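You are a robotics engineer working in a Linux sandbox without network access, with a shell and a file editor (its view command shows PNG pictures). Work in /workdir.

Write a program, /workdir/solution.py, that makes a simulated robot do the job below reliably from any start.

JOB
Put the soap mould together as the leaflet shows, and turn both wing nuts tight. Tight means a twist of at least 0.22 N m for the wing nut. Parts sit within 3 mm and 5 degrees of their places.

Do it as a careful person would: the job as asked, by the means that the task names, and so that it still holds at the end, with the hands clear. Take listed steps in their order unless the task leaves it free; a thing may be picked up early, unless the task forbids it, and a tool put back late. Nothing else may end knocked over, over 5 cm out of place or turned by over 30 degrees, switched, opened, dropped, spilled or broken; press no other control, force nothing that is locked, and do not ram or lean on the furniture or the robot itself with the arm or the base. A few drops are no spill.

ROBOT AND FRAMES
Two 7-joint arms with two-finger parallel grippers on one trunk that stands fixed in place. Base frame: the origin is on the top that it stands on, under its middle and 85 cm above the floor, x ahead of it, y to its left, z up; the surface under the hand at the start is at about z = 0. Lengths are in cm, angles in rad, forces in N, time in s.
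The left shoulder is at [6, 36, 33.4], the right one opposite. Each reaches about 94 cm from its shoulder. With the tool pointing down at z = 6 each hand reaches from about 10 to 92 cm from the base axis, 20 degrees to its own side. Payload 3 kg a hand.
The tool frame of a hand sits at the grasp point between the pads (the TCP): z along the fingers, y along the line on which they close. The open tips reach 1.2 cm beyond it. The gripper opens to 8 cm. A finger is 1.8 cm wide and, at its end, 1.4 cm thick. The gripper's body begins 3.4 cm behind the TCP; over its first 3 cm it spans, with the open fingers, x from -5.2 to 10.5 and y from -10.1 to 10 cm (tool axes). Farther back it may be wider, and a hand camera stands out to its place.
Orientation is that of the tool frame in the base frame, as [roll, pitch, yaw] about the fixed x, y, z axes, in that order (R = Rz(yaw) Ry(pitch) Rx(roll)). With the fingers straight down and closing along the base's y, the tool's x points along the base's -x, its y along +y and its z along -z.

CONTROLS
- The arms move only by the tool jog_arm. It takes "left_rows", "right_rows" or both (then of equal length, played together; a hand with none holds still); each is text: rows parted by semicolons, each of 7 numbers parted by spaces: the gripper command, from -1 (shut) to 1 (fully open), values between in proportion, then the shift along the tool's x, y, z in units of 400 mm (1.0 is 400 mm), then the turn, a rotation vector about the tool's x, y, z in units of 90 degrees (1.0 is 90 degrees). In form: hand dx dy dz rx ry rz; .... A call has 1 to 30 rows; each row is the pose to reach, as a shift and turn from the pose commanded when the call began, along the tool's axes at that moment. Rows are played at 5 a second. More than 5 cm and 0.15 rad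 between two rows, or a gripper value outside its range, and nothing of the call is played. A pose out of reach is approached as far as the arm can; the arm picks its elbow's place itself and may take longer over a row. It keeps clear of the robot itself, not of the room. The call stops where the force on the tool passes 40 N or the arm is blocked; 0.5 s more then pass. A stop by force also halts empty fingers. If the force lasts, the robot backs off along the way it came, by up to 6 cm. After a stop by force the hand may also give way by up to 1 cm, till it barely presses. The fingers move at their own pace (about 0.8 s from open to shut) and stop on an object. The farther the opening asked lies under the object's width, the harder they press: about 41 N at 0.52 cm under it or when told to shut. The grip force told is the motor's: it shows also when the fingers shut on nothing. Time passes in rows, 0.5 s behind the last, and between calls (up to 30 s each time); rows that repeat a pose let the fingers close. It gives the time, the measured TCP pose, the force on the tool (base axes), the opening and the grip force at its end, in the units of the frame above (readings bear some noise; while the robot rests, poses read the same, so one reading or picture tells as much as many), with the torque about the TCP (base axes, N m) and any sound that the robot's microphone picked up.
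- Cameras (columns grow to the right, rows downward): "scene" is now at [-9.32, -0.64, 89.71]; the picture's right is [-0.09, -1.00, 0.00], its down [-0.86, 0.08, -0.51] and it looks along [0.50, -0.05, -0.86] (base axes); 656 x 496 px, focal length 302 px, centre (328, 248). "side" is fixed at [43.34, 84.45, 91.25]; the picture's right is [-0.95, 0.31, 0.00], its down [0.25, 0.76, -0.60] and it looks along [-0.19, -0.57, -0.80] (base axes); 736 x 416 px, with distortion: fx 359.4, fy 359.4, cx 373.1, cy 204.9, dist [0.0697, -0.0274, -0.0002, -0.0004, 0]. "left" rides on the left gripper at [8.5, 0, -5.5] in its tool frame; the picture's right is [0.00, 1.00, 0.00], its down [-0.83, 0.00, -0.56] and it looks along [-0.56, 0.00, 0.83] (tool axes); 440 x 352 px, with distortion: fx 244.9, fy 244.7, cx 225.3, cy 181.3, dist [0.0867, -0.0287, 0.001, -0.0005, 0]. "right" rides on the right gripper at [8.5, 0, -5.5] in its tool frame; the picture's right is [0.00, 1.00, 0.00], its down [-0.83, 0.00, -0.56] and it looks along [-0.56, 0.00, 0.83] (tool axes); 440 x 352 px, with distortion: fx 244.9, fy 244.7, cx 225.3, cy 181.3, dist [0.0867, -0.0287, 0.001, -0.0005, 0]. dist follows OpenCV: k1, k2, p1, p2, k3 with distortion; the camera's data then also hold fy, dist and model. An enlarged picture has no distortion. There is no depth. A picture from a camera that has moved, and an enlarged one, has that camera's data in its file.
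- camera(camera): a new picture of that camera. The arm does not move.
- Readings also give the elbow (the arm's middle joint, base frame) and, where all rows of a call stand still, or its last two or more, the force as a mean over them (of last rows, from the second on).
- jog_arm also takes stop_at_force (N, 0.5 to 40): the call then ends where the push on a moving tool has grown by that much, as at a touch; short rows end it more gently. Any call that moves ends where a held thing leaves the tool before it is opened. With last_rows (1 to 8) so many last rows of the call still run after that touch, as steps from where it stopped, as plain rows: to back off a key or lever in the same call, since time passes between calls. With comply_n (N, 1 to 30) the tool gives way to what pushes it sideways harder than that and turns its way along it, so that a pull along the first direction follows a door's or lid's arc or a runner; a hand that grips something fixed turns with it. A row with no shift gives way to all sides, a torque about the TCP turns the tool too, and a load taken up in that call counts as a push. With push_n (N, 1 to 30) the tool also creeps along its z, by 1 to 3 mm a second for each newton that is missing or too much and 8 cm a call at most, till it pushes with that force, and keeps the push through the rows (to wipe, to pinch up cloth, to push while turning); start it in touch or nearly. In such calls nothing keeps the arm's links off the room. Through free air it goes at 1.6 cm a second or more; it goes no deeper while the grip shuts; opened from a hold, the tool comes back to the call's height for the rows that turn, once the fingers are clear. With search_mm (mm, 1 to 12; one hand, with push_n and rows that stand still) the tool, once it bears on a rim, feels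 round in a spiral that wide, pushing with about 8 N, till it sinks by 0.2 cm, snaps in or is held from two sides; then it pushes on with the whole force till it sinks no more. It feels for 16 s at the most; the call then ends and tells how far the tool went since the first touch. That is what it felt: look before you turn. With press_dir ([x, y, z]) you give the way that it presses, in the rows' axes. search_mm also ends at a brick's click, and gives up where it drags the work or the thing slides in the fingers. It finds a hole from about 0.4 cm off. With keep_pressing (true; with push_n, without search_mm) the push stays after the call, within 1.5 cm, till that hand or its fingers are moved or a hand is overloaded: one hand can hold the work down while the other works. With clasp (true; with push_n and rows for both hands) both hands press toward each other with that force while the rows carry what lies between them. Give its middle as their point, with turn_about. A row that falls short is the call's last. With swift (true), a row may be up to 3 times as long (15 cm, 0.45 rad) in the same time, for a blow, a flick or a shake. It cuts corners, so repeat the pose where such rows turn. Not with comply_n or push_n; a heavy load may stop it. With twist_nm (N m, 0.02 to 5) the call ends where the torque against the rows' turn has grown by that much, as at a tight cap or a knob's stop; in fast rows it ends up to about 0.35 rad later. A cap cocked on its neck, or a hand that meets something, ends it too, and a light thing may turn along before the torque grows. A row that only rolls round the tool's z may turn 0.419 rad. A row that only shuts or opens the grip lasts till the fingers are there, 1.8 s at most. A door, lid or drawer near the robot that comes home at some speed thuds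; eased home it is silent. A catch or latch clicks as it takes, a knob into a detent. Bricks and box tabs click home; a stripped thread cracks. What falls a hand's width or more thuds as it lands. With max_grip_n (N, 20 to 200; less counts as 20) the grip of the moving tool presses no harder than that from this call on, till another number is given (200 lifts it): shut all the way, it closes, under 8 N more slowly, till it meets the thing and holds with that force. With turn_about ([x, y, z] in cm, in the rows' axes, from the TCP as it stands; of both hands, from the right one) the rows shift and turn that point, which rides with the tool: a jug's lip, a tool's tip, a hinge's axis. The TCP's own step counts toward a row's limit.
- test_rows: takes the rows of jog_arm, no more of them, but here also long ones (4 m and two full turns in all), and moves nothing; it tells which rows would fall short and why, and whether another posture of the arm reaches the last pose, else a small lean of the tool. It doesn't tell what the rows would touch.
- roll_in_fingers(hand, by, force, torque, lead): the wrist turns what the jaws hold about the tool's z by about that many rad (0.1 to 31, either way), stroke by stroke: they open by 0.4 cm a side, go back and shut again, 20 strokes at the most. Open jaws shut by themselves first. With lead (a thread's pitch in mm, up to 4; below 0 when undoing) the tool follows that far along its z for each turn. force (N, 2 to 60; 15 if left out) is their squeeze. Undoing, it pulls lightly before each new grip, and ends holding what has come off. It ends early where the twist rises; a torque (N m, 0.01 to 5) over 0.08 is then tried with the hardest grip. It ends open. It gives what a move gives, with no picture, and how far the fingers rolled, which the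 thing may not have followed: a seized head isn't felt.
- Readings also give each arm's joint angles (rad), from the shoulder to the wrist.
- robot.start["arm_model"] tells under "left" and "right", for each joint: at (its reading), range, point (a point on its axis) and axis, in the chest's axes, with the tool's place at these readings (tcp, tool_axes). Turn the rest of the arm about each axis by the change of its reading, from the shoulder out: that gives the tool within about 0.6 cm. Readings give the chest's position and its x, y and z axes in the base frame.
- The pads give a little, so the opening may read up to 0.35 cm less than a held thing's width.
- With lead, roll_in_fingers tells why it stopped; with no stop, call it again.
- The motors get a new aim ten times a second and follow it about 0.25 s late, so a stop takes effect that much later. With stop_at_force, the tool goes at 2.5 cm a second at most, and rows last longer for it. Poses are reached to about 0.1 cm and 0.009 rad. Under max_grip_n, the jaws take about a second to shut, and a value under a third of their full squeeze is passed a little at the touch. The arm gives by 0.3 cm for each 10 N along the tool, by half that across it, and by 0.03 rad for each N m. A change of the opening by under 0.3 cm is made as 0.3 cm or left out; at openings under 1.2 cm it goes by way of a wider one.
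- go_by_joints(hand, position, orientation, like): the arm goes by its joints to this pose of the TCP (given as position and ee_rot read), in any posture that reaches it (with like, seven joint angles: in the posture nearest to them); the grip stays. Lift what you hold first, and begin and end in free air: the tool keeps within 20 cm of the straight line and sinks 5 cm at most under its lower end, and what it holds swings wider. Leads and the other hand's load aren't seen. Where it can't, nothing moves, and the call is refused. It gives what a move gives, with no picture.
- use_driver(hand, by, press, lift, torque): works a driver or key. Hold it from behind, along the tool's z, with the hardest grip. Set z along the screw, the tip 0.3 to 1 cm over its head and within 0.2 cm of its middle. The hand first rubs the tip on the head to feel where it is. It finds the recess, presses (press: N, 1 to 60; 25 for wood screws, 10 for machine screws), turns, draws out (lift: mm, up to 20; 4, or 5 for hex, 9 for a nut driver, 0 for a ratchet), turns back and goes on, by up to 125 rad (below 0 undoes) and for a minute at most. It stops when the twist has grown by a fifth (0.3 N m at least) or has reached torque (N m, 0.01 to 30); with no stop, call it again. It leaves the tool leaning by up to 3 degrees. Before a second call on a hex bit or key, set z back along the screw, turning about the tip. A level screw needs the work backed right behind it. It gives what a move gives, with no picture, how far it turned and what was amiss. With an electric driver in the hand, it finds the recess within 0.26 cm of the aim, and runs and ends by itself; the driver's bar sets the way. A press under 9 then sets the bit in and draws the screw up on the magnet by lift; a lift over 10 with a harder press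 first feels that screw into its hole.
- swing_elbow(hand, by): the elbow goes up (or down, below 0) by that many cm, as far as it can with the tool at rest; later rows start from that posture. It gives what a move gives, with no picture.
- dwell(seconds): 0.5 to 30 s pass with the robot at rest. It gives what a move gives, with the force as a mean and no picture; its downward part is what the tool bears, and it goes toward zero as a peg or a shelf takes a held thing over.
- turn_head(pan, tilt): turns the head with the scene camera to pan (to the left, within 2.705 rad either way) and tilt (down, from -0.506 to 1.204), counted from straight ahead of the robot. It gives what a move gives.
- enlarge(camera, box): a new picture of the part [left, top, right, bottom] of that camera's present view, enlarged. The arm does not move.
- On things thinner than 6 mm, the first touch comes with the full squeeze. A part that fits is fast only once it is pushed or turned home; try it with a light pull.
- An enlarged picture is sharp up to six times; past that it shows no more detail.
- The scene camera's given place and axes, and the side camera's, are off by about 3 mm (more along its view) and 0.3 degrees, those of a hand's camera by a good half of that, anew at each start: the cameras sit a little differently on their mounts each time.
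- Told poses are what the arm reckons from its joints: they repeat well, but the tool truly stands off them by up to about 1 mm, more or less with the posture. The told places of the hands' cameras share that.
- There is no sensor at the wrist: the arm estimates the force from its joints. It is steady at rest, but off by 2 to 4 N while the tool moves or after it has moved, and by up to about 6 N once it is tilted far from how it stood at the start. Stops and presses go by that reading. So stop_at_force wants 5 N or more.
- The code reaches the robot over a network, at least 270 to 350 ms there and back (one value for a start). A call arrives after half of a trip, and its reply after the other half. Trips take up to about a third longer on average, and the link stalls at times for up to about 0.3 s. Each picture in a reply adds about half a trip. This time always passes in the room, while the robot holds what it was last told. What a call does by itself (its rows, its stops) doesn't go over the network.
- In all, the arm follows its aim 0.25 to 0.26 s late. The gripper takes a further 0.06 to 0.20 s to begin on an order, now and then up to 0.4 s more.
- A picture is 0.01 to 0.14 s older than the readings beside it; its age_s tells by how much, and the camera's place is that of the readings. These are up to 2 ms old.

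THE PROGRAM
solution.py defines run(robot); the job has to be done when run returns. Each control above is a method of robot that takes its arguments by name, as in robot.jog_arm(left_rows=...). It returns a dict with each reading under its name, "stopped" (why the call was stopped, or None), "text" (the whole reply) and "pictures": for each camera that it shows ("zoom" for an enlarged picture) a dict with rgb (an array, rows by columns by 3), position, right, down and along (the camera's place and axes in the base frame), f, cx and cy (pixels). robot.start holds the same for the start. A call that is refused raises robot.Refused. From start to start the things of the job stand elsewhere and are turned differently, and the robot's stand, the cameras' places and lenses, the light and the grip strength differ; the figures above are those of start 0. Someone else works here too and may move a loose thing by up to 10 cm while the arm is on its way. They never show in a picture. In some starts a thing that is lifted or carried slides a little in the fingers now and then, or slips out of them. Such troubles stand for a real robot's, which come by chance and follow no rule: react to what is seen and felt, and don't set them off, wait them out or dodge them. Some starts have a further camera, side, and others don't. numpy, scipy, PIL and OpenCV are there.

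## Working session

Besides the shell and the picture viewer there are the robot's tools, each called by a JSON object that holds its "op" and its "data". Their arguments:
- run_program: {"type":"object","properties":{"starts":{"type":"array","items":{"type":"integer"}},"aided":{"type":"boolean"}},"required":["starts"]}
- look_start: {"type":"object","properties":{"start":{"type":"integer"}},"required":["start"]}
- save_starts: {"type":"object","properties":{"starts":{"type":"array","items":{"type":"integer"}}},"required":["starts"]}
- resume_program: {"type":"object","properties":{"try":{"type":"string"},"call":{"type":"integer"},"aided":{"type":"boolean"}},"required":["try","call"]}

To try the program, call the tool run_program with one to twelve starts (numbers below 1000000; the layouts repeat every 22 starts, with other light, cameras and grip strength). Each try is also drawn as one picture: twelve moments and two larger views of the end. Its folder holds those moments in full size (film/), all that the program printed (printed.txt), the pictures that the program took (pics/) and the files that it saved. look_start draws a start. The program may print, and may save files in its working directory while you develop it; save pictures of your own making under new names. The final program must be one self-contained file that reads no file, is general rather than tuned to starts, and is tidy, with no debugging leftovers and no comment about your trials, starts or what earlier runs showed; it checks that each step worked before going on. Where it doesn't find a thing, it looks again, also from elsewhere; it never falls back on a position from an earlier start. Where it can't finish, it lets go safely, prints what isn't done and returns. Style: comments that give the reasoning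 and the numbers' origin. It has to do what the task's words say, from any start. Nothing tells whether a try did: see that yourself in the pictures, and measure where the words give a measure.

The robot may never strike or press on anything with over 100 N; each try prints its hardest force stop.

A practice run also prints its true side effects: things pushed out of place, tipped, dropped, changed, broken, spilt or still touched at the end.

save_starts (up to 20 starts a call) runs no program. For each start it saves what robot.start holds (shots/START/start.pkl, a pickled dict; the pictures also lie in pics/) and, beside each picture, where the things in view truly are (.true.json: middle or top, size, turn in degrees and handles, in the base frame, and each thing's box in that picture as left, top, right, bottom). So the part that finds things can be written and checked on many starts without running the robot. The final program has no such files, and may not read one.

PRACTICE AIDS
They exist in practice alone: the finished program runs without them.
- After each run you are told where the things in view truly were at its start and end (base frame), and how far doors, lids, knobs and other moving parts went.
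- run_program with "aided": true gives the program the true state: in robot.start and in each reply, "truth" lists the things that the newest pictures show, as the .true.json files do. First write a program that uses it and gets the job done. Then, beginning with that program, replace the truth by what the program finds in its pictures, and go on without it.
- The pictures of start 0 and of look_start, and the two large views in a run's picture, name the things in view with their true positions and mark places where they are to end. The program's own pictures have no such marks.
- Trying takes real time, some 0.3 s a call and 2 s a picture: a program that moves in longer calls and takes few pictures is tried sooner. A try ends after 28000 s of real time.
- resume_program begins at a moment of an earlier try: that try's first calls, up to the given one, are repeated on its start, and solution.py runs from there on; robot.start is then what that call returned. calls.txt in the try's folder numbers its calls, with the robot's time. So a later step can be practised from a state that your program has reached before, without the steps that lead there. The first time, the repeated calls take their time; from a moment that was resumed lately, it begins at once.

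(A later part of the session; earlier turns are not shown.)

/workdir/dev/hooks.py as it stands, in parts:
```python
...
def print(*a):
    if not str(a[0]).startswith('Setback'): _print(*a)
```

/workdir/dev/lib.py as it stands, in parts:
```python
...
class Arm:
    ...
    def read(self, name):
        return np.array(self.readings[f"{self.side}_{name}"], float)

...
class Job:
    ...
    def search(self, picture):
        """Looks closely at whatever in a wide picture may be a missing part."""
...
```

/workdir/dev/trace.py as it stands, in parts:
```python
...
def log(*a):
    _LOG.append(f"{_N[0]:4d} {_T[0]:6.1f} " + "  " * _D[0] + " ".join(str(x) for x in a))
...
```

```bash
cd /workdir && W=230 dev/lg 037_start89 300 1100 | head -150
```

```text
 304 549.6 recognise -> 0.11 [-16.92 -20.52 1.49] r[-177.7 8.7 -89.5] 1.0s
 309 558.4 recognise -> 0.18 [-0.49 15.41 10.09] r[81.3 3.3 -0.9] 1.0s
 318 574.4 recognise -> 0.73 [-22.08 -19.11 1.27] r[122.6 -0.2 86.2] 1.0s
 318 574.4 drag left nut c-11.5 at[ 0.01 2.23 -0.39] w0.00 tilt 0->0 from [-22.08 -19.11 1.37] r[122.6 -0.2 86.2] to [-20.58 -16.51 1.37] r[122.6 -0.2 86.2]
 331 617.0 recognise -> 0.65 [-21.16 -17.71 0.65] r[87.3 16.5 84.7] 1.0s
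 331 617.0 take left nut c11.9 at[-0.2 0.7 1.58] w4.05 tilt -20->40 from [-21.12 -17.72 0.85] r[90. 16. 85.4] to [-12.74 -20.55 1.35] r[ 29. 7.9 -43.8]
 339 647.1 set_down [-12.74 -20.55 1.35] r[ 29. 7.9 -43.8]
 340 648.4 REFUSED go_by_joints it found no way there; nothing moved
 340 648.4 REFUSED go_by_joints it found no way there; nothing moved
 346 660.8 recover SETBACK the nut is not in the fingers
 352 669.6 recognise -> 0.82 [-13.49 -22.48 2.12] r[123.4 -0.5 -61.5] 1.0s
 352 669.6 take left nut c20.4 at[0. 0.84 1.09] w4.10 tilt -7->-10 from [-13.49 -22.48 2.27] r[123.4 -0.5 -61.5] to [-13. -14.1 2.24] r[120. -0. 0.2]
 360 699.5 set_down [-13. -14.1 2.24] r[120. -0. 0.2]
 372 716.6 recognise -> 0.73 [-13.08 -14.12 2.15] r[123.3 -0.5 0.5] 1.0s
 372 716.6 take left nut c20.1 at[0. 0.84 1.09] w4.10 tilt 7->10 from [-13.08 -14.12 2.27] r[123.3 -0.5 0.5] to [-13.45 -21.78 2.24] r[120. 0. 150.2]
 380 746.6 set_down [-13.45 -21.78 2.24] r[120. 0. 150.2]
 392 766.2 recognise -> 0.74 [-13.2 -21.83 2.09] r[121.3 -0.8 152.3] 1.0s
 392 766.2 take left nut c20.3 at[0. 0.84 1.09] w4.10 tilt 9->10 from [-13.2 -21.83 2.25] r[121.3 -0.8 152.3] to [-13.9 -21. 2.24] r[120. -0. 90.2]
 400 798.4 set_down [-13.9 -21. 2.24] r[120. -0. 90.2]
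 411 813.8 recognise -> 0.80 [-13.59 -21.13 2.09] r[122.1 0.9 91.1] 0.9s
 411 813.8 take left nut c20.5 at[0. 0.84 1.09] w4.10 tilt 8->10 from [-13.59 -21.13 2.26] r[122.1 0.9 91.1] to [-13.77 -21.45 2.24] r[120. 0. 120.2]
 419 845.4 set_down [-13.77 -21.45 2.24] r[120. 0. 120.2]
 430 861.7 recognise -> 0.81 [-13.52 -21.44 2.15] r[122.5 0.2 121.3] 0.9s
 430 861.7 take left nut c20.4 at[0. 0.84 1.09] w4.10 tilt 8->10 from [-13.52 -21.44 2.27] r[122.5 0.2 121.3] to [ -9.55 -27.77 2.24] r[ 120. 0. -149.8]
 438 891.8 set_down [ -9.55 -27.77 2.24] r[ 120. 0. -149.8]
 439 893.9 recover SETBACK the left arm was stopped on its way: stopped (left hand): the held thing left the tool; the commanded pose is now the measured one
 445 902.0 recognise -> 0.73 [-11.77 -24.66 1.59] r[ 92.4 14.2 164.3] 0.9s
 445 902.0 take right nut c12.0 at[-0.21 0.73 1.98] w4.05 tilt 40->-31 from [-11.81 -24.69 1.75] r[ 90. 16. 163.7] to [-12.65 21. 1.22] r[ 20. 0. -89.8]
 457 940.8 set_down [-12.65 21. 1.22] r[ 20. 0. -89.8]
 463 951.5 recover SETBACK the nut is not in the fingers
 469 960.0 recognise -> 0.67 [-12.84 20.92 0.9 ] r[-0.2 -0.1 -5.3] 0.9s
 469 960.0 take right nut c8.3 at[-0.08 0.28 3.03] w4.05 tilt 40->30 from [-12.84 20.92 0.95] r[ 0. -0. -5.3] to [-12.82 21. 1.09] r[-10. -0. 90.2]
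 476 986.9 recover SETBACK the nut is not in the fingers
 482 996.0 recognise -> 0.71 [-12.92 21.43 0.93] r[ 0.8 -1. 135.9] 0.9s
 482 996.0 take right nut c7.3 at[0.08 0.28 3.03] w4.05 tilt 40->30 from [-12.92 21.43 0.95] r[ -0. 0. 135.9] to [-12.82 21. 1.09] r[-10. -0. 90.2]
 489 1021.4 recover SETBACK the nut is not in the fingers
 495 1028.7 recognise -> 0.70 [-12.96 20.72 0.91] r[ 0. -0.4 4.4] 0.9s
 495 1028.7 take right nut c9.3 at[-0.08 0.28 3.03] w4.05 tilt 40->31 from [-12.96 20.72 0.95] r[ 0. -0. 4.4] to [-12.84 20.91 1.09] r[-9.6 2.7 76. ]
 502 1056.5 recover SETBACK the nut is not in the fingers
 508 1065.3 recognise -> 0.72 [-12.58 21.57 0.9 ] r[ 0.9 -0.4 129. ] 0.9s
 508 1065.3 take right nut c8.2 at[0.08 0.28 3.03] w4.05 tilt 40->30 from [-12.58 21.57 0.95] r[ -0. 0. 129.] to [-12.82 21. 1.09] r[-10. -0. 90.2]
 515 1092.3 recover SETBACK the nut is not in the fingers
 521 1100.8 recognise -> 0.59 [-12.55 20.9 0.98] r[ 2.1 -3.1 -12.3] 1.1s
 521 1100.8 take right nut c8.5 at[-0.08 -0.28 3.03] w4.05 tilt 40->30 from [-12.55 20.9 0.95] r[ 0. -0. -12.3] to [-12.84 20.91 1.09] r[ 9.6 -2.7 -104. ]
 529 1129.9 recover SETBACK the nut is not in the fingers
 535 1138.3 recognise -> 0.63 [-12.87 20.36 0.9 ] r[ 0.8 0.3 23.8] 0.9s
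 535 1138.3 take right nut c9.1 at[-0.08 0.28 3.03] w4.05 tilt 40->31 from [-12.87 20.36 0.95] r[ 0. -0. 23.8] to [-12.84 20.91 1.09] r[-9.6 2.7 76. ]
 542 1167.7 recover SETBACK the nut is not in the fingers
 548 1176.0 recognise -> 0.73 [-13. 21.18 0.93] r[ 0.8 -0.2 154. ] 0.9s
 548 1176.0 take right nut c8.7 at[-0.08 -0.28 3.03] w4.05 tilt 40->30 from [-13. 21.18 0.95] r[ -0. 0. 154.] to [-12.82 21. 1.09] r[ 10. 0. -89.8]
 555 1205.0 recover SETBACK the nut is not in the fingers
 561 1215.1 recognise -> 0.63 [-12.86 21.71 0.86] r[-0. 0.3 24.4] 1.0s
 561 1215.1 take left nut c10.5 at[-0.08 0.28 3.03] w4.05 tilt 40->30 from [-12.86 21.71 0.95] r[ 0. -0. 24.4] to [-12.84 -21.09 1.08] r[-9.6 -2.7 44.4]
 574 1259.4 recover SETBACK the nut is not in the fingers
 580 1265.8 recognise -> 0.73 [-13.01 22.39 0.84] r[ -0.2 1.4 -29.9] 0.9s
 580 1265.8 take right nut c9.9 at[-0.08 0.28 3.03] w4.05 tilt 40->30 from [-13.01 22.39 0.95] r[ 0. -0. -29.9] to [-13.18 15. 1.09] r[-10. 0. -89.8]
 592 1310.5 recover SETBACK the nut is not in the fingers
 598 1320.9 recognise -> 0.73 [-12.33 22.54 0.92] r[ -0.1 -0.8 -77.4] 0.9s
 598 1320.9 take right nut c1.0 at[ 0. -0.7 1.95] w4.10 tilt 0->0 from [-12.33 22.54 0.95] r[ 0. 0. -77.4] to [ 0. 11.45 8.7 ] r[ 0. 0. -120.]
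 618 1350.8 tighten STATE nut
 691 1503.1 spin -> 223: roll -45 stopped in row 5 (right hand): the torque grew by the amount asked; th 0.0s
 693 1508.4 spin -> 63: roll -36 stopped in row 16 (right hand): the torque grew by the amount asked; t 0.0s
 697 1512.9 drag left nut c-6.6 at[-0.63 2.21 1.04] w0.00 tilt 0->0 from [ 6.47 -15.21 1.75] r[ 90. 16. -22.6] to [ 6.49 -21.21 1.75] r[ 90. 16. -22.6]
 714 1556.0 recognise -> 0.03 [ 4.55 -23.36 2.27] r[-76.2 -39.4 81.2] 0.9s
 718 1563.8 recognise -> 0.15 [ -1.23 -10.84 12.56] r[123.9 52.9 129.3] 0.9s
 727 1581.1 recognise -> 0.72 [ 6.62 -15.29 1.56] r[ 89.1 15.8 -23.2] 1.0s
 727 1581.1 drag left nut c-6.8 at[-0.63 2.21 1.04] w0.00 tilt 0->0 from [ 6.62 -15.3 1.75] r[ 90. 16. -22.9] to [ 6.63 -21.3 1.75] r[ 90. 16. -22.9]
 739 1611.2 recognise -> 0.10 [ 7.49 -17.88 1.93] r[72.6 -8. 7. ] 0.8s
 743 1618.9 recognise -> 0.15 [ -1.24 -10.82 12.53] r[124. 53. 129.2] 0.9s
 752 1635.2 recognise -> 0.73 [ 6.66 -15.68 1.6 ] r[ 91. 15.5 -23. ] 0.9s
 752 1635.2 drag left nut c-7.1 at[-0.63 2.21 1.03] w0.00 tilt 0->0 from [ 6.67 -15.67 1.75] r[ 90. 16. -23.3] to [ 6.69 -21.67 1.75] r[ 90. 16. -23.3]
 764 1663.6 recognise -> 0.04 [ 4.54 -23.27 2.29] r[-79.8 -33.5 83.7] 0.8s
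 768 1671.3 recognise -> 0.19 [ 0.54 -12.9 10.42] r[ 1.9 70.4 -178.3] 0.9s
 777 1687.8 recognise -> 0.72 [ 6.68 -15.79 1.63] r[ 91.2 15.6 -23. ] 0.9s
 777 1687.8 drag left nut c-7.1 at[-0.63 2.21 1.03] w0.00 tilt 0->0 from [ 6.69 -15.78 1.75] r[ 90. 16. -23.3] to [ 6.71 -21.77 1.75] r[ 90. 16. -23.3]
 789 1716.7 recognise -> 0.08 [ 2.76 -23.88 3.03] r[177.8 -74.9 2.6] 0.8s
 793 1723.7 recognise -> 0.15 [ 1.95 -13.73 11.21] r[ 78.8 22.9 -95.3] 0.9s
 802 1740.9 recognise -> 0.72 [ 6.71 -15.88 1.6 ] r[ 90.1 15.5 -23.1] 0.9s
 802 1740.9 drag left nut c-7.1 at[-0.63 2.21 1.03] w0.00 tilt 0->0 from [ 6.72 -15.88 1.75] r[ 90. 16. -23.2] to [ 6.73 -21.88 1.75] r[ 90. 16. -23.2]
 814 1769.8 recognise -> 0.04 [ 8.05 -22.02 7.38] r[-160.6 -49.1 -109.9] 0.8s
 818 1776.8 recognise -> 0.17 [ 0.75 -13.42 11.07] r[ 33.4 -61.3 -32.5] 0.9s
 827 1793.9 recognise -> 0.73 [ 6.76 -16.18 1.57] r[ 90.2 15.6 -23.1] 0.9s
 827 1793.9 drag left nut c-7.1 at[-0.63 2.21 1.03] w0.00 tilt 0->0 from [ 6.77 -16.18 1.75] r[ 90. 16. -23.2] to [ 6.78 -22.18 1.75] r[ 90. 16. -23.2]
 839 1822.7 recognise -> 0.03 [ 4.68 -22.23 4. ] r[ 83.9 3.6 -52.8] 0.9s
 843 1829.8 recognise -> 0.18 [ 0.58 -13.2 10.66] r[ 34.9 66.1 -144.8] 0.9s
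 852 1846.8 recognise -> 0.72 [ 6.76 -16.25 1.58] r[ 90.9 15.6 -23.1] 0.9s
 852 1846.8 drag left nut c-7.5 at[-0.63 2.21 1.04] w0.00 tilt 0->0 from [ 6.77 -16.24 1.75] r[ 90. 16. -23.3] to [ 6.78 -19.24 1.75] r[ 90. 16. -23.3]
 864 1872.8 recognise -> 0.43 [ 6.74 -16.44 1.05] r[ 78. -7.6 -17.2] 0.9s
 868 1878.9 recognise -> 0.11 [ 1.16 -14.56 9.6 ] r[ 99.8 -40.1 165.9] 0.9s
 877 1897.7 recognise -> 0.73 [ 6.77 -16.31 1.58] r[ 90. 15.6 -23.2] 0.9s
 877 1897.7 drag left nut c-7.5 at[-0.63 2.21 1.03] w0.00 tilt 0->0 from [ 6.77 -16.32 1.75] r[ 90. 16. -23.2] to [ 6.78 -19.32 1.75] r[ 90. 16. -23.2]
 889 1923.5 recognise -> 0.73 [ 6.71 -17.05 1.52] r[ 88.3 17. -23.4] 0.9s
 889 1923.5 take left nut c15.8 at[-0.22 1.23 0.73] w1.46 tilt -6->-6 from [ 6.69 -17.07 1.75] r[ 90. 16. -22.9] to [-13.51 -21.9 1.75] r[ 90. 16. 150.2]
 897 1945.6 set_down [-13.51 -21.9 1.75] r[ 90. 16. 150.2]
 909 1965.6 recognise -> 0.75 [-13.67 -21.89 1.6 ] r[ 88.9 16.4 148.7] 0.8s
 909 1965.6 take left nut c11.8 at[-0.21 0.73 1.98] w4.05 tilt 40->-30 from [-13.65 -21.88 1.75] r[ 90. 16. 149.] to [-13. -20.65 1.22] r[ 19.3 5.4 -14.9]
 918 1990.5 set_down [-13. -20.65 1.22] r[ 19.3 5.4 -14.9]
 931 2014.0 recognise -> 0.72 [-13.07 -20.61 0.88] r[ -0.3 0.1 -16.4] 0.9s
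 931 2014.0 take left nut c0.3 at[0. 0. 1.95] w4.10 tilt 0->0 from [-13.07 -20.61 0.95] r[ 0. -0. -16.4] to [ 0. -11.45 8.7 ] r[ 0. 0. -30.]
 951 2042.5 tighten STATE nut
1018 2183.2 spin -> 223: roll 10 stopped in row 8 (left hand): the torque grew by the amount asked; the 0.0s
1020 2188.9 spin -> 63: roll 24 stopped in row 18 (left hand): the torque grew by the amount asked; th 0.0s
1052 2243.9 INSPECT side 0.00/0.05 side 0.00/0.03 side 0.75/0.11 side 0.87/0.11 long 0.00/0.12 long 0.00/0.05 long 0.83/0.03 long 0.92/0.04 side 0.77/0.04 side 0.75/0.04 end 0.00/0.06 end 0.00/0.09 end 0.77/0.12 end 0.77/0.11 cros
```

```bash
cd /workdir && sed -n '/^ *697 /,/^ *715 /p' runs/037_start89/log.txt | cut -c1-260; ls runs/037_start89 runs/037_start89/pics | head -30; cat dev/pl.py
```

```text
 697 1512.9   fit_pose -> MOULD 0.67 [-0.12 -0.16  0.07] r[ 0.  0. -0.] moved [-0.12 -0.16  0.07  0.02  0.01 -0.01] 0.1s
 697 1512.9   fit_pose -> MOULD 0.67 [-0.12 -0.16  0.08] r[ 0.  0. -0.] moved [-0.12 -0.16  0.08  0.02  0.   -0.02] 0.1s
 697 1512.9   fit_pose -> MOULD 0.67 [-0.11 -0.15  0.08] r[ 0. -0. -0.] moved [-0.11 -0.15  0.08  0.04 -0.02 -0.02] 0.1s
 697 1512.9   fit_pose -> wing nut 0.79 [-0.12 11.34  8.07] r[-0.   0.2 10.6] moved [-0.    0.05 -0.12 -0.09  0.23  2.31] 0.0s
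 697 1512.9   fit_pose -> wing nut 0.44 [-0.12 11.33  8.07] r[-0.   0.1 -4.8] moved [-0.01  0.04 -0.12 -0.05  0.09  1.91] 0.0s
 697 1512.9   fit_pose -> wing nut 0.53 [-0.11 11.31  8.05] r[ 0.2  0.1 22. ] moved [ 0.    0.02 -0.14  0.14  0.12 -1.25] 0.0s
 697 1512.9   fit_pose -> wing nut 0.53 [-0.12 11.33  8.65] r[ 0.1 -0.  11.1] moved [ 0.    0.04 -0.14  0.02  0.03  2.83] 0.0s
 697 1512.9   fit_pose -> wing nut 0.28 [-0.11 11.31  8.63] r[ 0.1  0.  -3.9] moved [-0.    0.02 -0.16  0.03  0.03  2.87] 0.0s
 697 1512.9   fit_pose -> wing nut 0.35 [-0.11 11.29  8.68] r[ 0.1 -0.  22.8] moved [ 0.   -0.   -0.11  0.07  0.02 -0.48] 0.0s
 697 1512.9 fit_next STATE wing nut [  0.   -11.45   8.7 ]
 697 1512.9   plan_detour -> NONE 6.2s
 697 1512.9   plan_drag -> c-6.6 1.1s
 697 1512.9   drag left wing nut c-6.6 at[-0.63  2.21  1.04] w0.00 tilt 0->0 from [  6.47 -15.21   1.75] r[ 90.   16.  -22.6] to [  6.49 -21.21   1.75] r[ 90.   16.  -22.6]
 698 1523.5     . go_ r [ 35.51 -18.78  23.22] F [0.4 0.8 0.3] M [ 0.07  0.23 -0.18] w 5.43   
 699 1526.2     . go_ r [ 34.49 -47.04  33.39] F [0.  1.2 0.7] M [ 0.02  0.23 -0.11] w 5.43   
 700 1528.5     . go_ r [ 33.3  -75.35  43.48] F [2.3 0.5 3.1] M [ 0.1   0.39 -0.26] w 5.43   
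 701 1529.9     . jog l [33.31 75.38 43.5 ] F [0.8 1.1 2.2] M [-0.15  0.3  -0.05] w 0.0   
 702 1532.3     . go_ l [35.49 32.22 30.44] F [1.1 0.6 0.7] M [-0.04  0.3   0.16] w 0.0   
 703 1535.4     . go_ l [ 37.62 -10.84  17.4 ] F [0.4 1.4 1. ] M [-0.04  0.24 -0.13] w 0.0   
 704 1537.0     . go_ l [ 42.81 -18.04   9.  ] F [0.1 0.4 0.7] M [-0.01  0.08 -0.01] w 0.0   
 705 1537.0     fit_pose -> wing nut 0.69 [  6.64 -15.16   1.75] r[ 90.   15.9 -23.5] moved [ 0.13  0.04 -0.11  0.25 -0.9   0.11] 0.0s
 706 1538.7     . jog l [ 42.95 -17.91   6.53] F [ 0.6 -0.2  1.8] M [ 0.05  0.34 -0.01] w 0.0   
 707 1540.6     . jog l [ 42.94 -17.97   4.51] F [1.2 0.3 1.9] M [-0.06  0.32 -0.02] w 0.0 {'stop_at_force': 8}  
 708 1544.2     . jog l [ 42.98 -18.     3.7 ] F [-0.7  1.1  2.5] M [-0.1   0.13 -0.01] w 0.0 {'stop_at_force': 8} stopped in row 14 (left hand): TOUCH; the  
 709 1548.2     . jog l [ 43.05 -23.84   2.14] F [-0.1  9.3 10.2] M [-0.18  0.06 -0.05] w 0.0 {'push_n': 7, 'press_dir': [0.0, -0.0, 1.0]}  
 710 1549.8     . jog l [ 42.87 -23.91   6.88] F [ 1.6 -0.7  0.9] M [ 0.05  0.18 -0.22] w 0.0   
 711 1551.0   . go_ l [ 43.08 -23.56  10.84] F [ 0.7  0.4 -0.1] M [-0.02  0.07  0.  ] w 0.0   
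 713 1556.0   . go_ l [ 43.2  -24.03  10.89] F [0.8 0.7 1.1] M [ 0.01  0.21 -0.13] w 0.0   
 714 1556.0   recognise wing nut [ 43.06 -23.84   0.14]
 714 1556.0   recognise -> 0.03 [  4.55 -23.36   2.27] r[-76.2 -39.4  81.2] 0.9s
 714 1556.0 fit_next STATE wing nut [  0.   -11.45   8.7 ]
 715 1559.4   . go_ l [ 36.79 -13.43  20.46] F [-0.7 -0.6  1.8] M [ 0.15  0.07 -0.16] w 0.0   
runs/037_start89:
calls.txt
film
film.png
log.txt
pics
printed.txt
solution.py
tape.pkl

runs/037_start89/pics:
000_left.json
000_left.png
000_right.json
000_right.png
000_scene.json
000_scene.png
000_side.json
000_side.png
006_zoom.json
006_zoom.png
007_zoom.json
007_zoom.png
008_zoom.json
008_zoom.png
009_zoom.json
009_zoom.png
012_zoom.json
012_zoom.png
014_zoom.json
from ds import *
import mock0,os
def setup(n):
    f=f'/workdir/dev/cache_{n}.pkl'
    if not os.path.exists(f):
        d=cal(n); job=Job(mock0.Mock(n)); b=job.bench; b.frame=d['frame']; b.parts=bench_of(d).parts
        groups={}
        for t,s,p in d['pics']:
            if t[0]=='part': groups.setdefault((t[1],tuple(t[2])),[]).append(p)
        for (kind,m),ps in groups.items():
            w,q=recognise(kind,ps,np.array(m),b); w[2,3]+=(b.floor(carry(w,SHAPES[kind].corners))-carry(w,SHAPES[kind].corners)[:,2]).max(); b.parts.append(Part(kind,w))
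        for k,t in d['parts']:
            if k=='clamp block' and not any(np.linalg.norm(p.middle-t['centre'])<1.5 for p in b.parts): b.parts.append(Part(k,guess_of(k,t)))
        pickle.dump((b.frame,[(p.kind,p.pose) for p in b.parts]),open(f,'wb'))
    job=Job(mock0.Mock(n)); job.bench.frame,ps=pickle.load(open(f,'rb')); job.bench.parts=[Part(*p) for p in ps]
    for p in job.bench.parts:
        if p.kind=='wing nut' and abs(p.pose[2,2])<.2 and abs(p.pose[2,0])<.05:
            p.pose=p.pose@turn(Z,NUT_ROLL*int(os.environ.get('R',1))); c=carry(p.pose,p.shape.corners); p.pose[2,3]+=(job.bench.floor(c)-c[:,2]).max()
    return job,job.bench
tl=lambda T: round(np.arctan2(T[2,0],-T[2,2])/DEG)
def why(b,part,T,w):
    ob=b.boxes((part,)); out=[]
    c=np.min([[clearance(ob[:,None],h[None]) for h in lifted(T,z)@hand_boxes(opening_for(w))] for z in(0,1.5,3,5)],0)
    for nm,cc,o in(('f',c[:6],0),('b',c[6:],6)):
        i,j=np.unravel_index(cc.argmin(),cc.shape); out.append(f"{nm}{i+o}:{cc.min():.2f}@{(ob[j][:3,3]-b.frame[:3,3]).round().astype(int).tolist()}")
    return ' '.join(out)
def show(p):
    if p is None: return 'NONE'
    t=p.part.pose@p.grasp.tool; u=p.target@p.grasp.tool
    return f"{p.arm.side[0]} c{p.cost:.1f} s{p.grasp.tool[0,3]:.1f} w{p.grasp.width} tilt {tl(t)}->{tl(u)} up{p.target[2,2]:.2f} at {p.target[:2,3].round()}"
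def advance(job,upto):
    """seat the first `upto` steps without planning"""
    b=job.bench
    for kind,seat in LEAFLET[:upto]:
        p=max(job.loose(kind),key=lambda p:p.middle[1]); p.pose,p.seat=b.frame@seat,seat
def diag(job,part,targets,n=30):
    b=job.bench; ways=ways_to_hold(b,part,part.pose); print(' ways',len(ways)); out=[]
    for c,g in sorted(ways,key=lambda w:w[0])[:n]:
        T=part.pose@g.tool
        rs=[(len(a.chain.postures(T)),round(float(a.posture(lifted(T,6),None,T)[1]),1)) for a in (job.left,job.right)]
        s=f"  c{c:.1f} at{g.tool[:3,3]} w{g.width} tilt{tl(T)} yaw{yaw_of(T)/DEG:.0f} LR{rs}"
        for e,t in targets[:4]:
            U=t@g.tool; cr=crowding(b.boxes((part,)),[U],[g.width])[0]
            s+=' | '+(why(b,part,U,g.width) if cr==np.inf else f"{U[:2,3].round()} "+str([(len(a.chain.postures(U)),round(float(a.posture(lifted(U,8),None,U)[1]),1)) for a in (job.left,job.right)]))
        print(s)
import json
def scene(n,sign=1,R=1):
    """bench from the truth of shots/n; lying nuts' axis sign is a guess"""
    T={}
    for f in sorted(glob.glob(f'/workdir/shots/{n}/pics/*.true.json')):
        for t in json.load(open(f))['things']: T[(t['name'],tuple(t['centre']))]=t
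    cd=max([t['centre'] for t in T.values() if t['name']=='cross divider'],key=lambda c:c[1])
    job=Job(mock0.Mock(n)); b=job.bench; b.frame=shift(cd[0]+1.45,cd[1]+23.07)
    b.parts=[Part(k,b.frame@s) for k,s in SLOTS]
    for t in T.values():
        k=t['name']
        if k in('wing nut','clamp block'):
            tilt=t.get('tilt',0); w=pose(t['centre'])@turn(Z,t['yaw']*DEG)@turn(X,sign*tilt*DEG)
            if k=='wing nut' and abs(tilt-90)<4: w=w@turn(Z,R*NUT_ROLL)
            w=w@pose(-SHAPES[k].middle); c=carry(w,SHAPES[k].corners); w[2,3]+=(b.floor(c)-c[:,2]).max()
            b.parts.append(Part(k,w))
    return job,b
```

```bash
cd /workdir && cat > /tmp/drags.py <<'EOF'
import glob,re,numpy as np
for f in sorted(glob.glob('/workdir/runs/03[2-7]_*/log.txt')):
    L=open(f).read().split('\n')
    for i,l in enumerate(L):
        m=re.search(r'drag (left|right) (wing nut|clamp block|\w+ ?\w*) c.*tilt (\S+) from \[(.*?)\] r\[(.*?)\] to \[(.*?)\]',l)
        if m:
            a=np.array(m[4].split(),float); b=np.array(m[6].split(),float); r=np.array(m[5].split(),float)
            got=None; F=''
            for k in L[i+1:]:
                if 'push_n' in k and not F: F=re.search(r'jog . \[(.*?)\] F \[(.*?)\]',k).group(1,2); F=f"z{F[0].split()[2]} F{F[1]}"+(' STOP' if 'stopped' in k else '')
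                q=re.search(r'recognise -> (\S+) \[(.*?)\]',k)
                if q and float(q[1])>.48: got=np.array(q[2].split(),float); break
            mv=(b-a)[:2]; ax=np.array([np.sin(np.radians(r[2])),-np.cos(np.radians(r[2]))])
            print(f.split('/')[-2],l.split()[0],m[2],m[3],a[:2],r.round(),'move',mv.round(1),'along axis %.1f'%(ax@mv/np.linalg.norm(mv)),'got',None if got is None else (got-a)[:2].round(1),F)
EOF
python /tmp/drags.py
```

```text
032_start13 207 end 0->0 [ -8.18 -17.82] [  71.    5. -177.] move [ 0. -3.] along axis -1.0 got [0. 0.] 
032_start13 219 end 0->0 [ -8.17 -17.8 ] [  71.    5. -177.] move [ 0. -3.] along axis -1.0 got [ 0. -0.] 
032_start13 231 end 0->0 [ -8.14 -17.83] [  71.    5. -177.] move [ 0. -3.] along axis -1.0 got [-0. -0.] 
032_start13 243 end 0->0 [ -8.19 -17.85] [  71.    5. -176.] move [ 0. -3.] along axis -1.0 got [-0. -0.] 
032_start13 255 end 0->0 [ -8.21 -17.86] [  71.    5. -176.] move [ 0. -3.] along axis -1.0 got [0. 0.] 
032_start13 267 end 0->0 [ -8.21 -17.85] [  71.    5. -176.] move [ 0. -3.] along axis -1.0 got [0.1 0. ] 
032_start13 279 end 0->0 [ -8.16 -17.84] [  71.    5. -176.] move [ 0. -3.] along axis -1.0 got [ 0.  -0.2] 
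032_start13 291 end 0->0 [ -8.12 -18.  ] [  79.    6. -174.] move [ 0. -3.] along axis -1.0 got [0. 0.] 
032_start13 303 end 15->15 [ -8.1  -17.99] [  79.    6. -174.] move [ 0. -3.] along axis -1.0 got [-0. -0.] 
032_start13 315 end 0->0 [ -8.13 -18.01] [  79.    6. -174.] move [ 0. -3.] along axis -1.0 got [-0.  -0.2] 
032_start7 348 clamp block 0->0 [-10.38 -21.79] [  90.   -1. -120.] move [ 1.5 -2.6] along axis -0.9 got [ 0.9 -1.4] z4.65 F-0.1  0.2  5.2
032_start7 360 clamp block 0->0 [ -9.47 -23.22] [  90.   -0. -120.] move [ 0. -3.] along axis -0.5 got [ 0.1 -2.7] z4.64 F0.6 3.5 7.4
032_start7 372 clamp block 0->0 [ -9.34 -25.88] [  90.   -0. -120.] move [1.5 2.6] along axis 0.0 got [1.2 2.1] z4.66 F-1.2 -4.6  8.6
033_start23 389 wing nut 0->0 [  6.6 -15.4] [ 89.  16. -24.] move [ 1.5 -2.6] along axis 0.6 got [ 1.3 -2.3] z3.73 F-4.1  7.   8.3
033_start36 380 wing nut 0->0 [-17.12 -16.73] [124.  -0. -68.] move [-3.   5.2] along axis 0.1 got [-2.4  4.5] z2.75 F 2.5 -3.9  8.3
033_start38 436 wing nut -15->-15 [-18.18 -10.85] [79. -0. 82.] move [-1.5 -2.6] along axis -0.4 got [-0.9 -1.4] z2.72 F3.3 0.  7.7
033_start38 454 wing nut -15->-15 [-19.11 -12.27] [ 89. -16.  78.] move [-3.   5.2] along axis -0.7 got [-3.2  4.7] z2.8 F-0.2 -0.6  6.2
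034_start45 383 wing nut 0->0 [  6.65 -15.44] [ 88.  16. -24.] move [-0. -6.] along axis 0.9 got [ 0.  -3.1] z3.73 F 0.5  0.1 -0.6 STOP
034_start49 401 wing nut 0->0 [-18.02 -24.81] [ 90.  17. 171.] move [-3.   5.2] along axis 0.8 got [-2.9  4.7] z2.75 F-0.5 -0.6  5.4
034_start60 412 wing nut 30->30 [-18.3  -10.69] [80. -1. 82.] move [-3.  -5.2] along axis -0.4 got [-3.2 -4.9] z2.89 F4.3 0.7 5.6
034_start60 430 wing nut 45->45 [-21.53 -15.59] [ 90. -15.  86.] move [ 0. -3.] along axis 0.1 got [-0. -0.] 
034_start60 439 wing nut 45->45 [-21.54 -15.62] [ 92. -15.  86.] move [ 0. -3.] along axis 0.1 got [-0.  -2.8] z2.99 F2.6 0.  6. 
034_start60 452 wing nut 45->45 [-21.55 -18.4 ] [ 93. -15.  86.] move [1.5 2.6] along axis 0.4 got [-0.1  0.4] z1.68 F 3.2 -3.  -0.7
034_start61 401 wing nut 0->0 [-16.99 -19.78] [151.  -1. -94.] move [-2.6  1.5] along axis 0.9 got [-2.6  1.5] z3.34 F 4.  -2.9  6.7
034_start61 413 wing nut 0->0 [-19.57 -18.3 ] [180.  -1. -94.] move [-0.  3.] along axis 0.1 got [0.  2.9] z3.35 F 2.  -3.7  7.1
034_start61 426 wing nut 0->0 [-19.54 -15.36] [179.   0.  88.] move [ 0. -6.] along axis 0.0 got [ 0.1 -5.5] z3.34 F0.9 0.  7.9
034_start61 451 wing nut 0->0 [-19.45 -20.88] [178.   1.  88.] move [-0.  3.] along axis -0.0 got [0. 3.] z3.33 F-0.3 -4.2  8. 
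034_start61 464 wing nut 0->0 [-19.43 -17.92] [174.  -1.  88.] move [-0.  3.] along axis -0.0 got [-0.1  3. ] z3.34 F 1.5 -3.   7.3
034_start61 477 wing nut 0->0 [-19.51 -14.95] [173.  -1.  88.] move [-2.6 -1.5] along axis -0.8 got [-2.6 -1.4] z3.36 F1.7 2.4 6.9
034_start61 489 wing nut -15->-15 [-22.1 -16.4] [-180.    1.   87.] move [ 0. -3.] along axis 0.1 got [-0.  -0.2] z3.56 F 0.4 -0.9  0.8 STOP
034_start61 501 wing nut -15->-15 [-22.12 -16.58] [-180.    1.   86.] move [ 0. -3.] along axis 0.1 got [ 2.2 -3.1] z3.47 F0.5 3.  7.4
034_start61 567 wing nut 0->0 [-11.74 -20.98] [124.   1. 116.] move [-2.6  1.5] along axis -0.6 got [-1.4  0.6] z3.78 F 6.6 -3.2  9.4
034_start82 426 wing nut 30->30 [-18.16 -10.89] [80. -1. 83.] move [-3.  -5.2] along axis -0.4 got [-3.  -4.8] z2.91 F1.  2.2 7.7
036_start104 432 wing nut 30->30 [-18.35 -10.71] [80. -0. 83.] move [-3.  -5.2] along axis -0.4 got [-2.9 -4.7] z2.96 F-0.3  1.5  7.8
036_start86 414 wing nut 30->30 [-17.41 -25.64] [  93.   17. -168.] move [-3.   5.2] along axis 1.0 got [-3.6  5.2] z2.78 F-1.3 -1.   6.3
037_start89 318 wing nut 0->0 [-22.08 -19.11] [123.  -0.  86.] move [1.5 2.6] along axis 0.4 got [0.9 1.4] z2.76 F-1.3 -3.1  6.2
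037_start89 697 wing nut 0->0 [  6.47 -15.21] [ 90.  16. -23.] move [ 0. -6.] along axis 0.9 got [ 0.2 -0.1] z2.14 F-0.1  9.3 10.2
037_start89 727 wing nut 0->0 [  6.62 -15.3 ] [ 90.  16. -23.] move [ 0. -6.] along axis 0.9 got [ 0.  -0.4] z2.15 F-0.1  5.7  6.6
037_start89 752 wing nut 0->0 [  6.67 -15.67] [ 90.  16. -23.] move [ 0. -6.] along axis 0.9 got [ 0.  -0.1] z2.16 F-0.8  7.8  8.4
037_start89 777 wing nut 0->0 [  6.69 -15.78] [ 90.  16. -23.] move [ 0. -6.] along axis 0.9 got [ 0.  -0.1] z2.14 F-1.1  8.6  8.5
037_start89 802 wing nut 0->0 [  6.72 -15.88] [ 90.  16. -23.] move [ 0. -6.] along axis 0.9 got [ 0.  -0.3] z2.14 F-0.6  4.7  6.7
037_start89 827 wing nut 0->0 [  6.77 -16.18] [ 90.  16. -23.] move [ 0. -6.] along axis 0.9 got [-0.  -0.1] z2.14 F-0.1  3.6  4. 
037_start89 852 wing nut 0->0 [  6.77 -16.24] [ 90.  16. -23.] move [ 0. -3.] along axis 0.9 got [ 0.  -0.1] z2.96 F0.6 0.1 1.4
037_start89 877 wing nut 0->0 [  6.77 -16.32] [ 90.  16. -23.] move [ 0. -3.] along axis 0.9 got [-0.1 -0.7] z3.32 F 0.  -0.1  2.4
037_start93 594 wing nut 0->0 [-17.73 -24.82] [ 90.  16. 172.] move [-5.   8.6] along axis 0.8 got [-5.1  8.8] z2.79 F2.6 0.6 5.7
```

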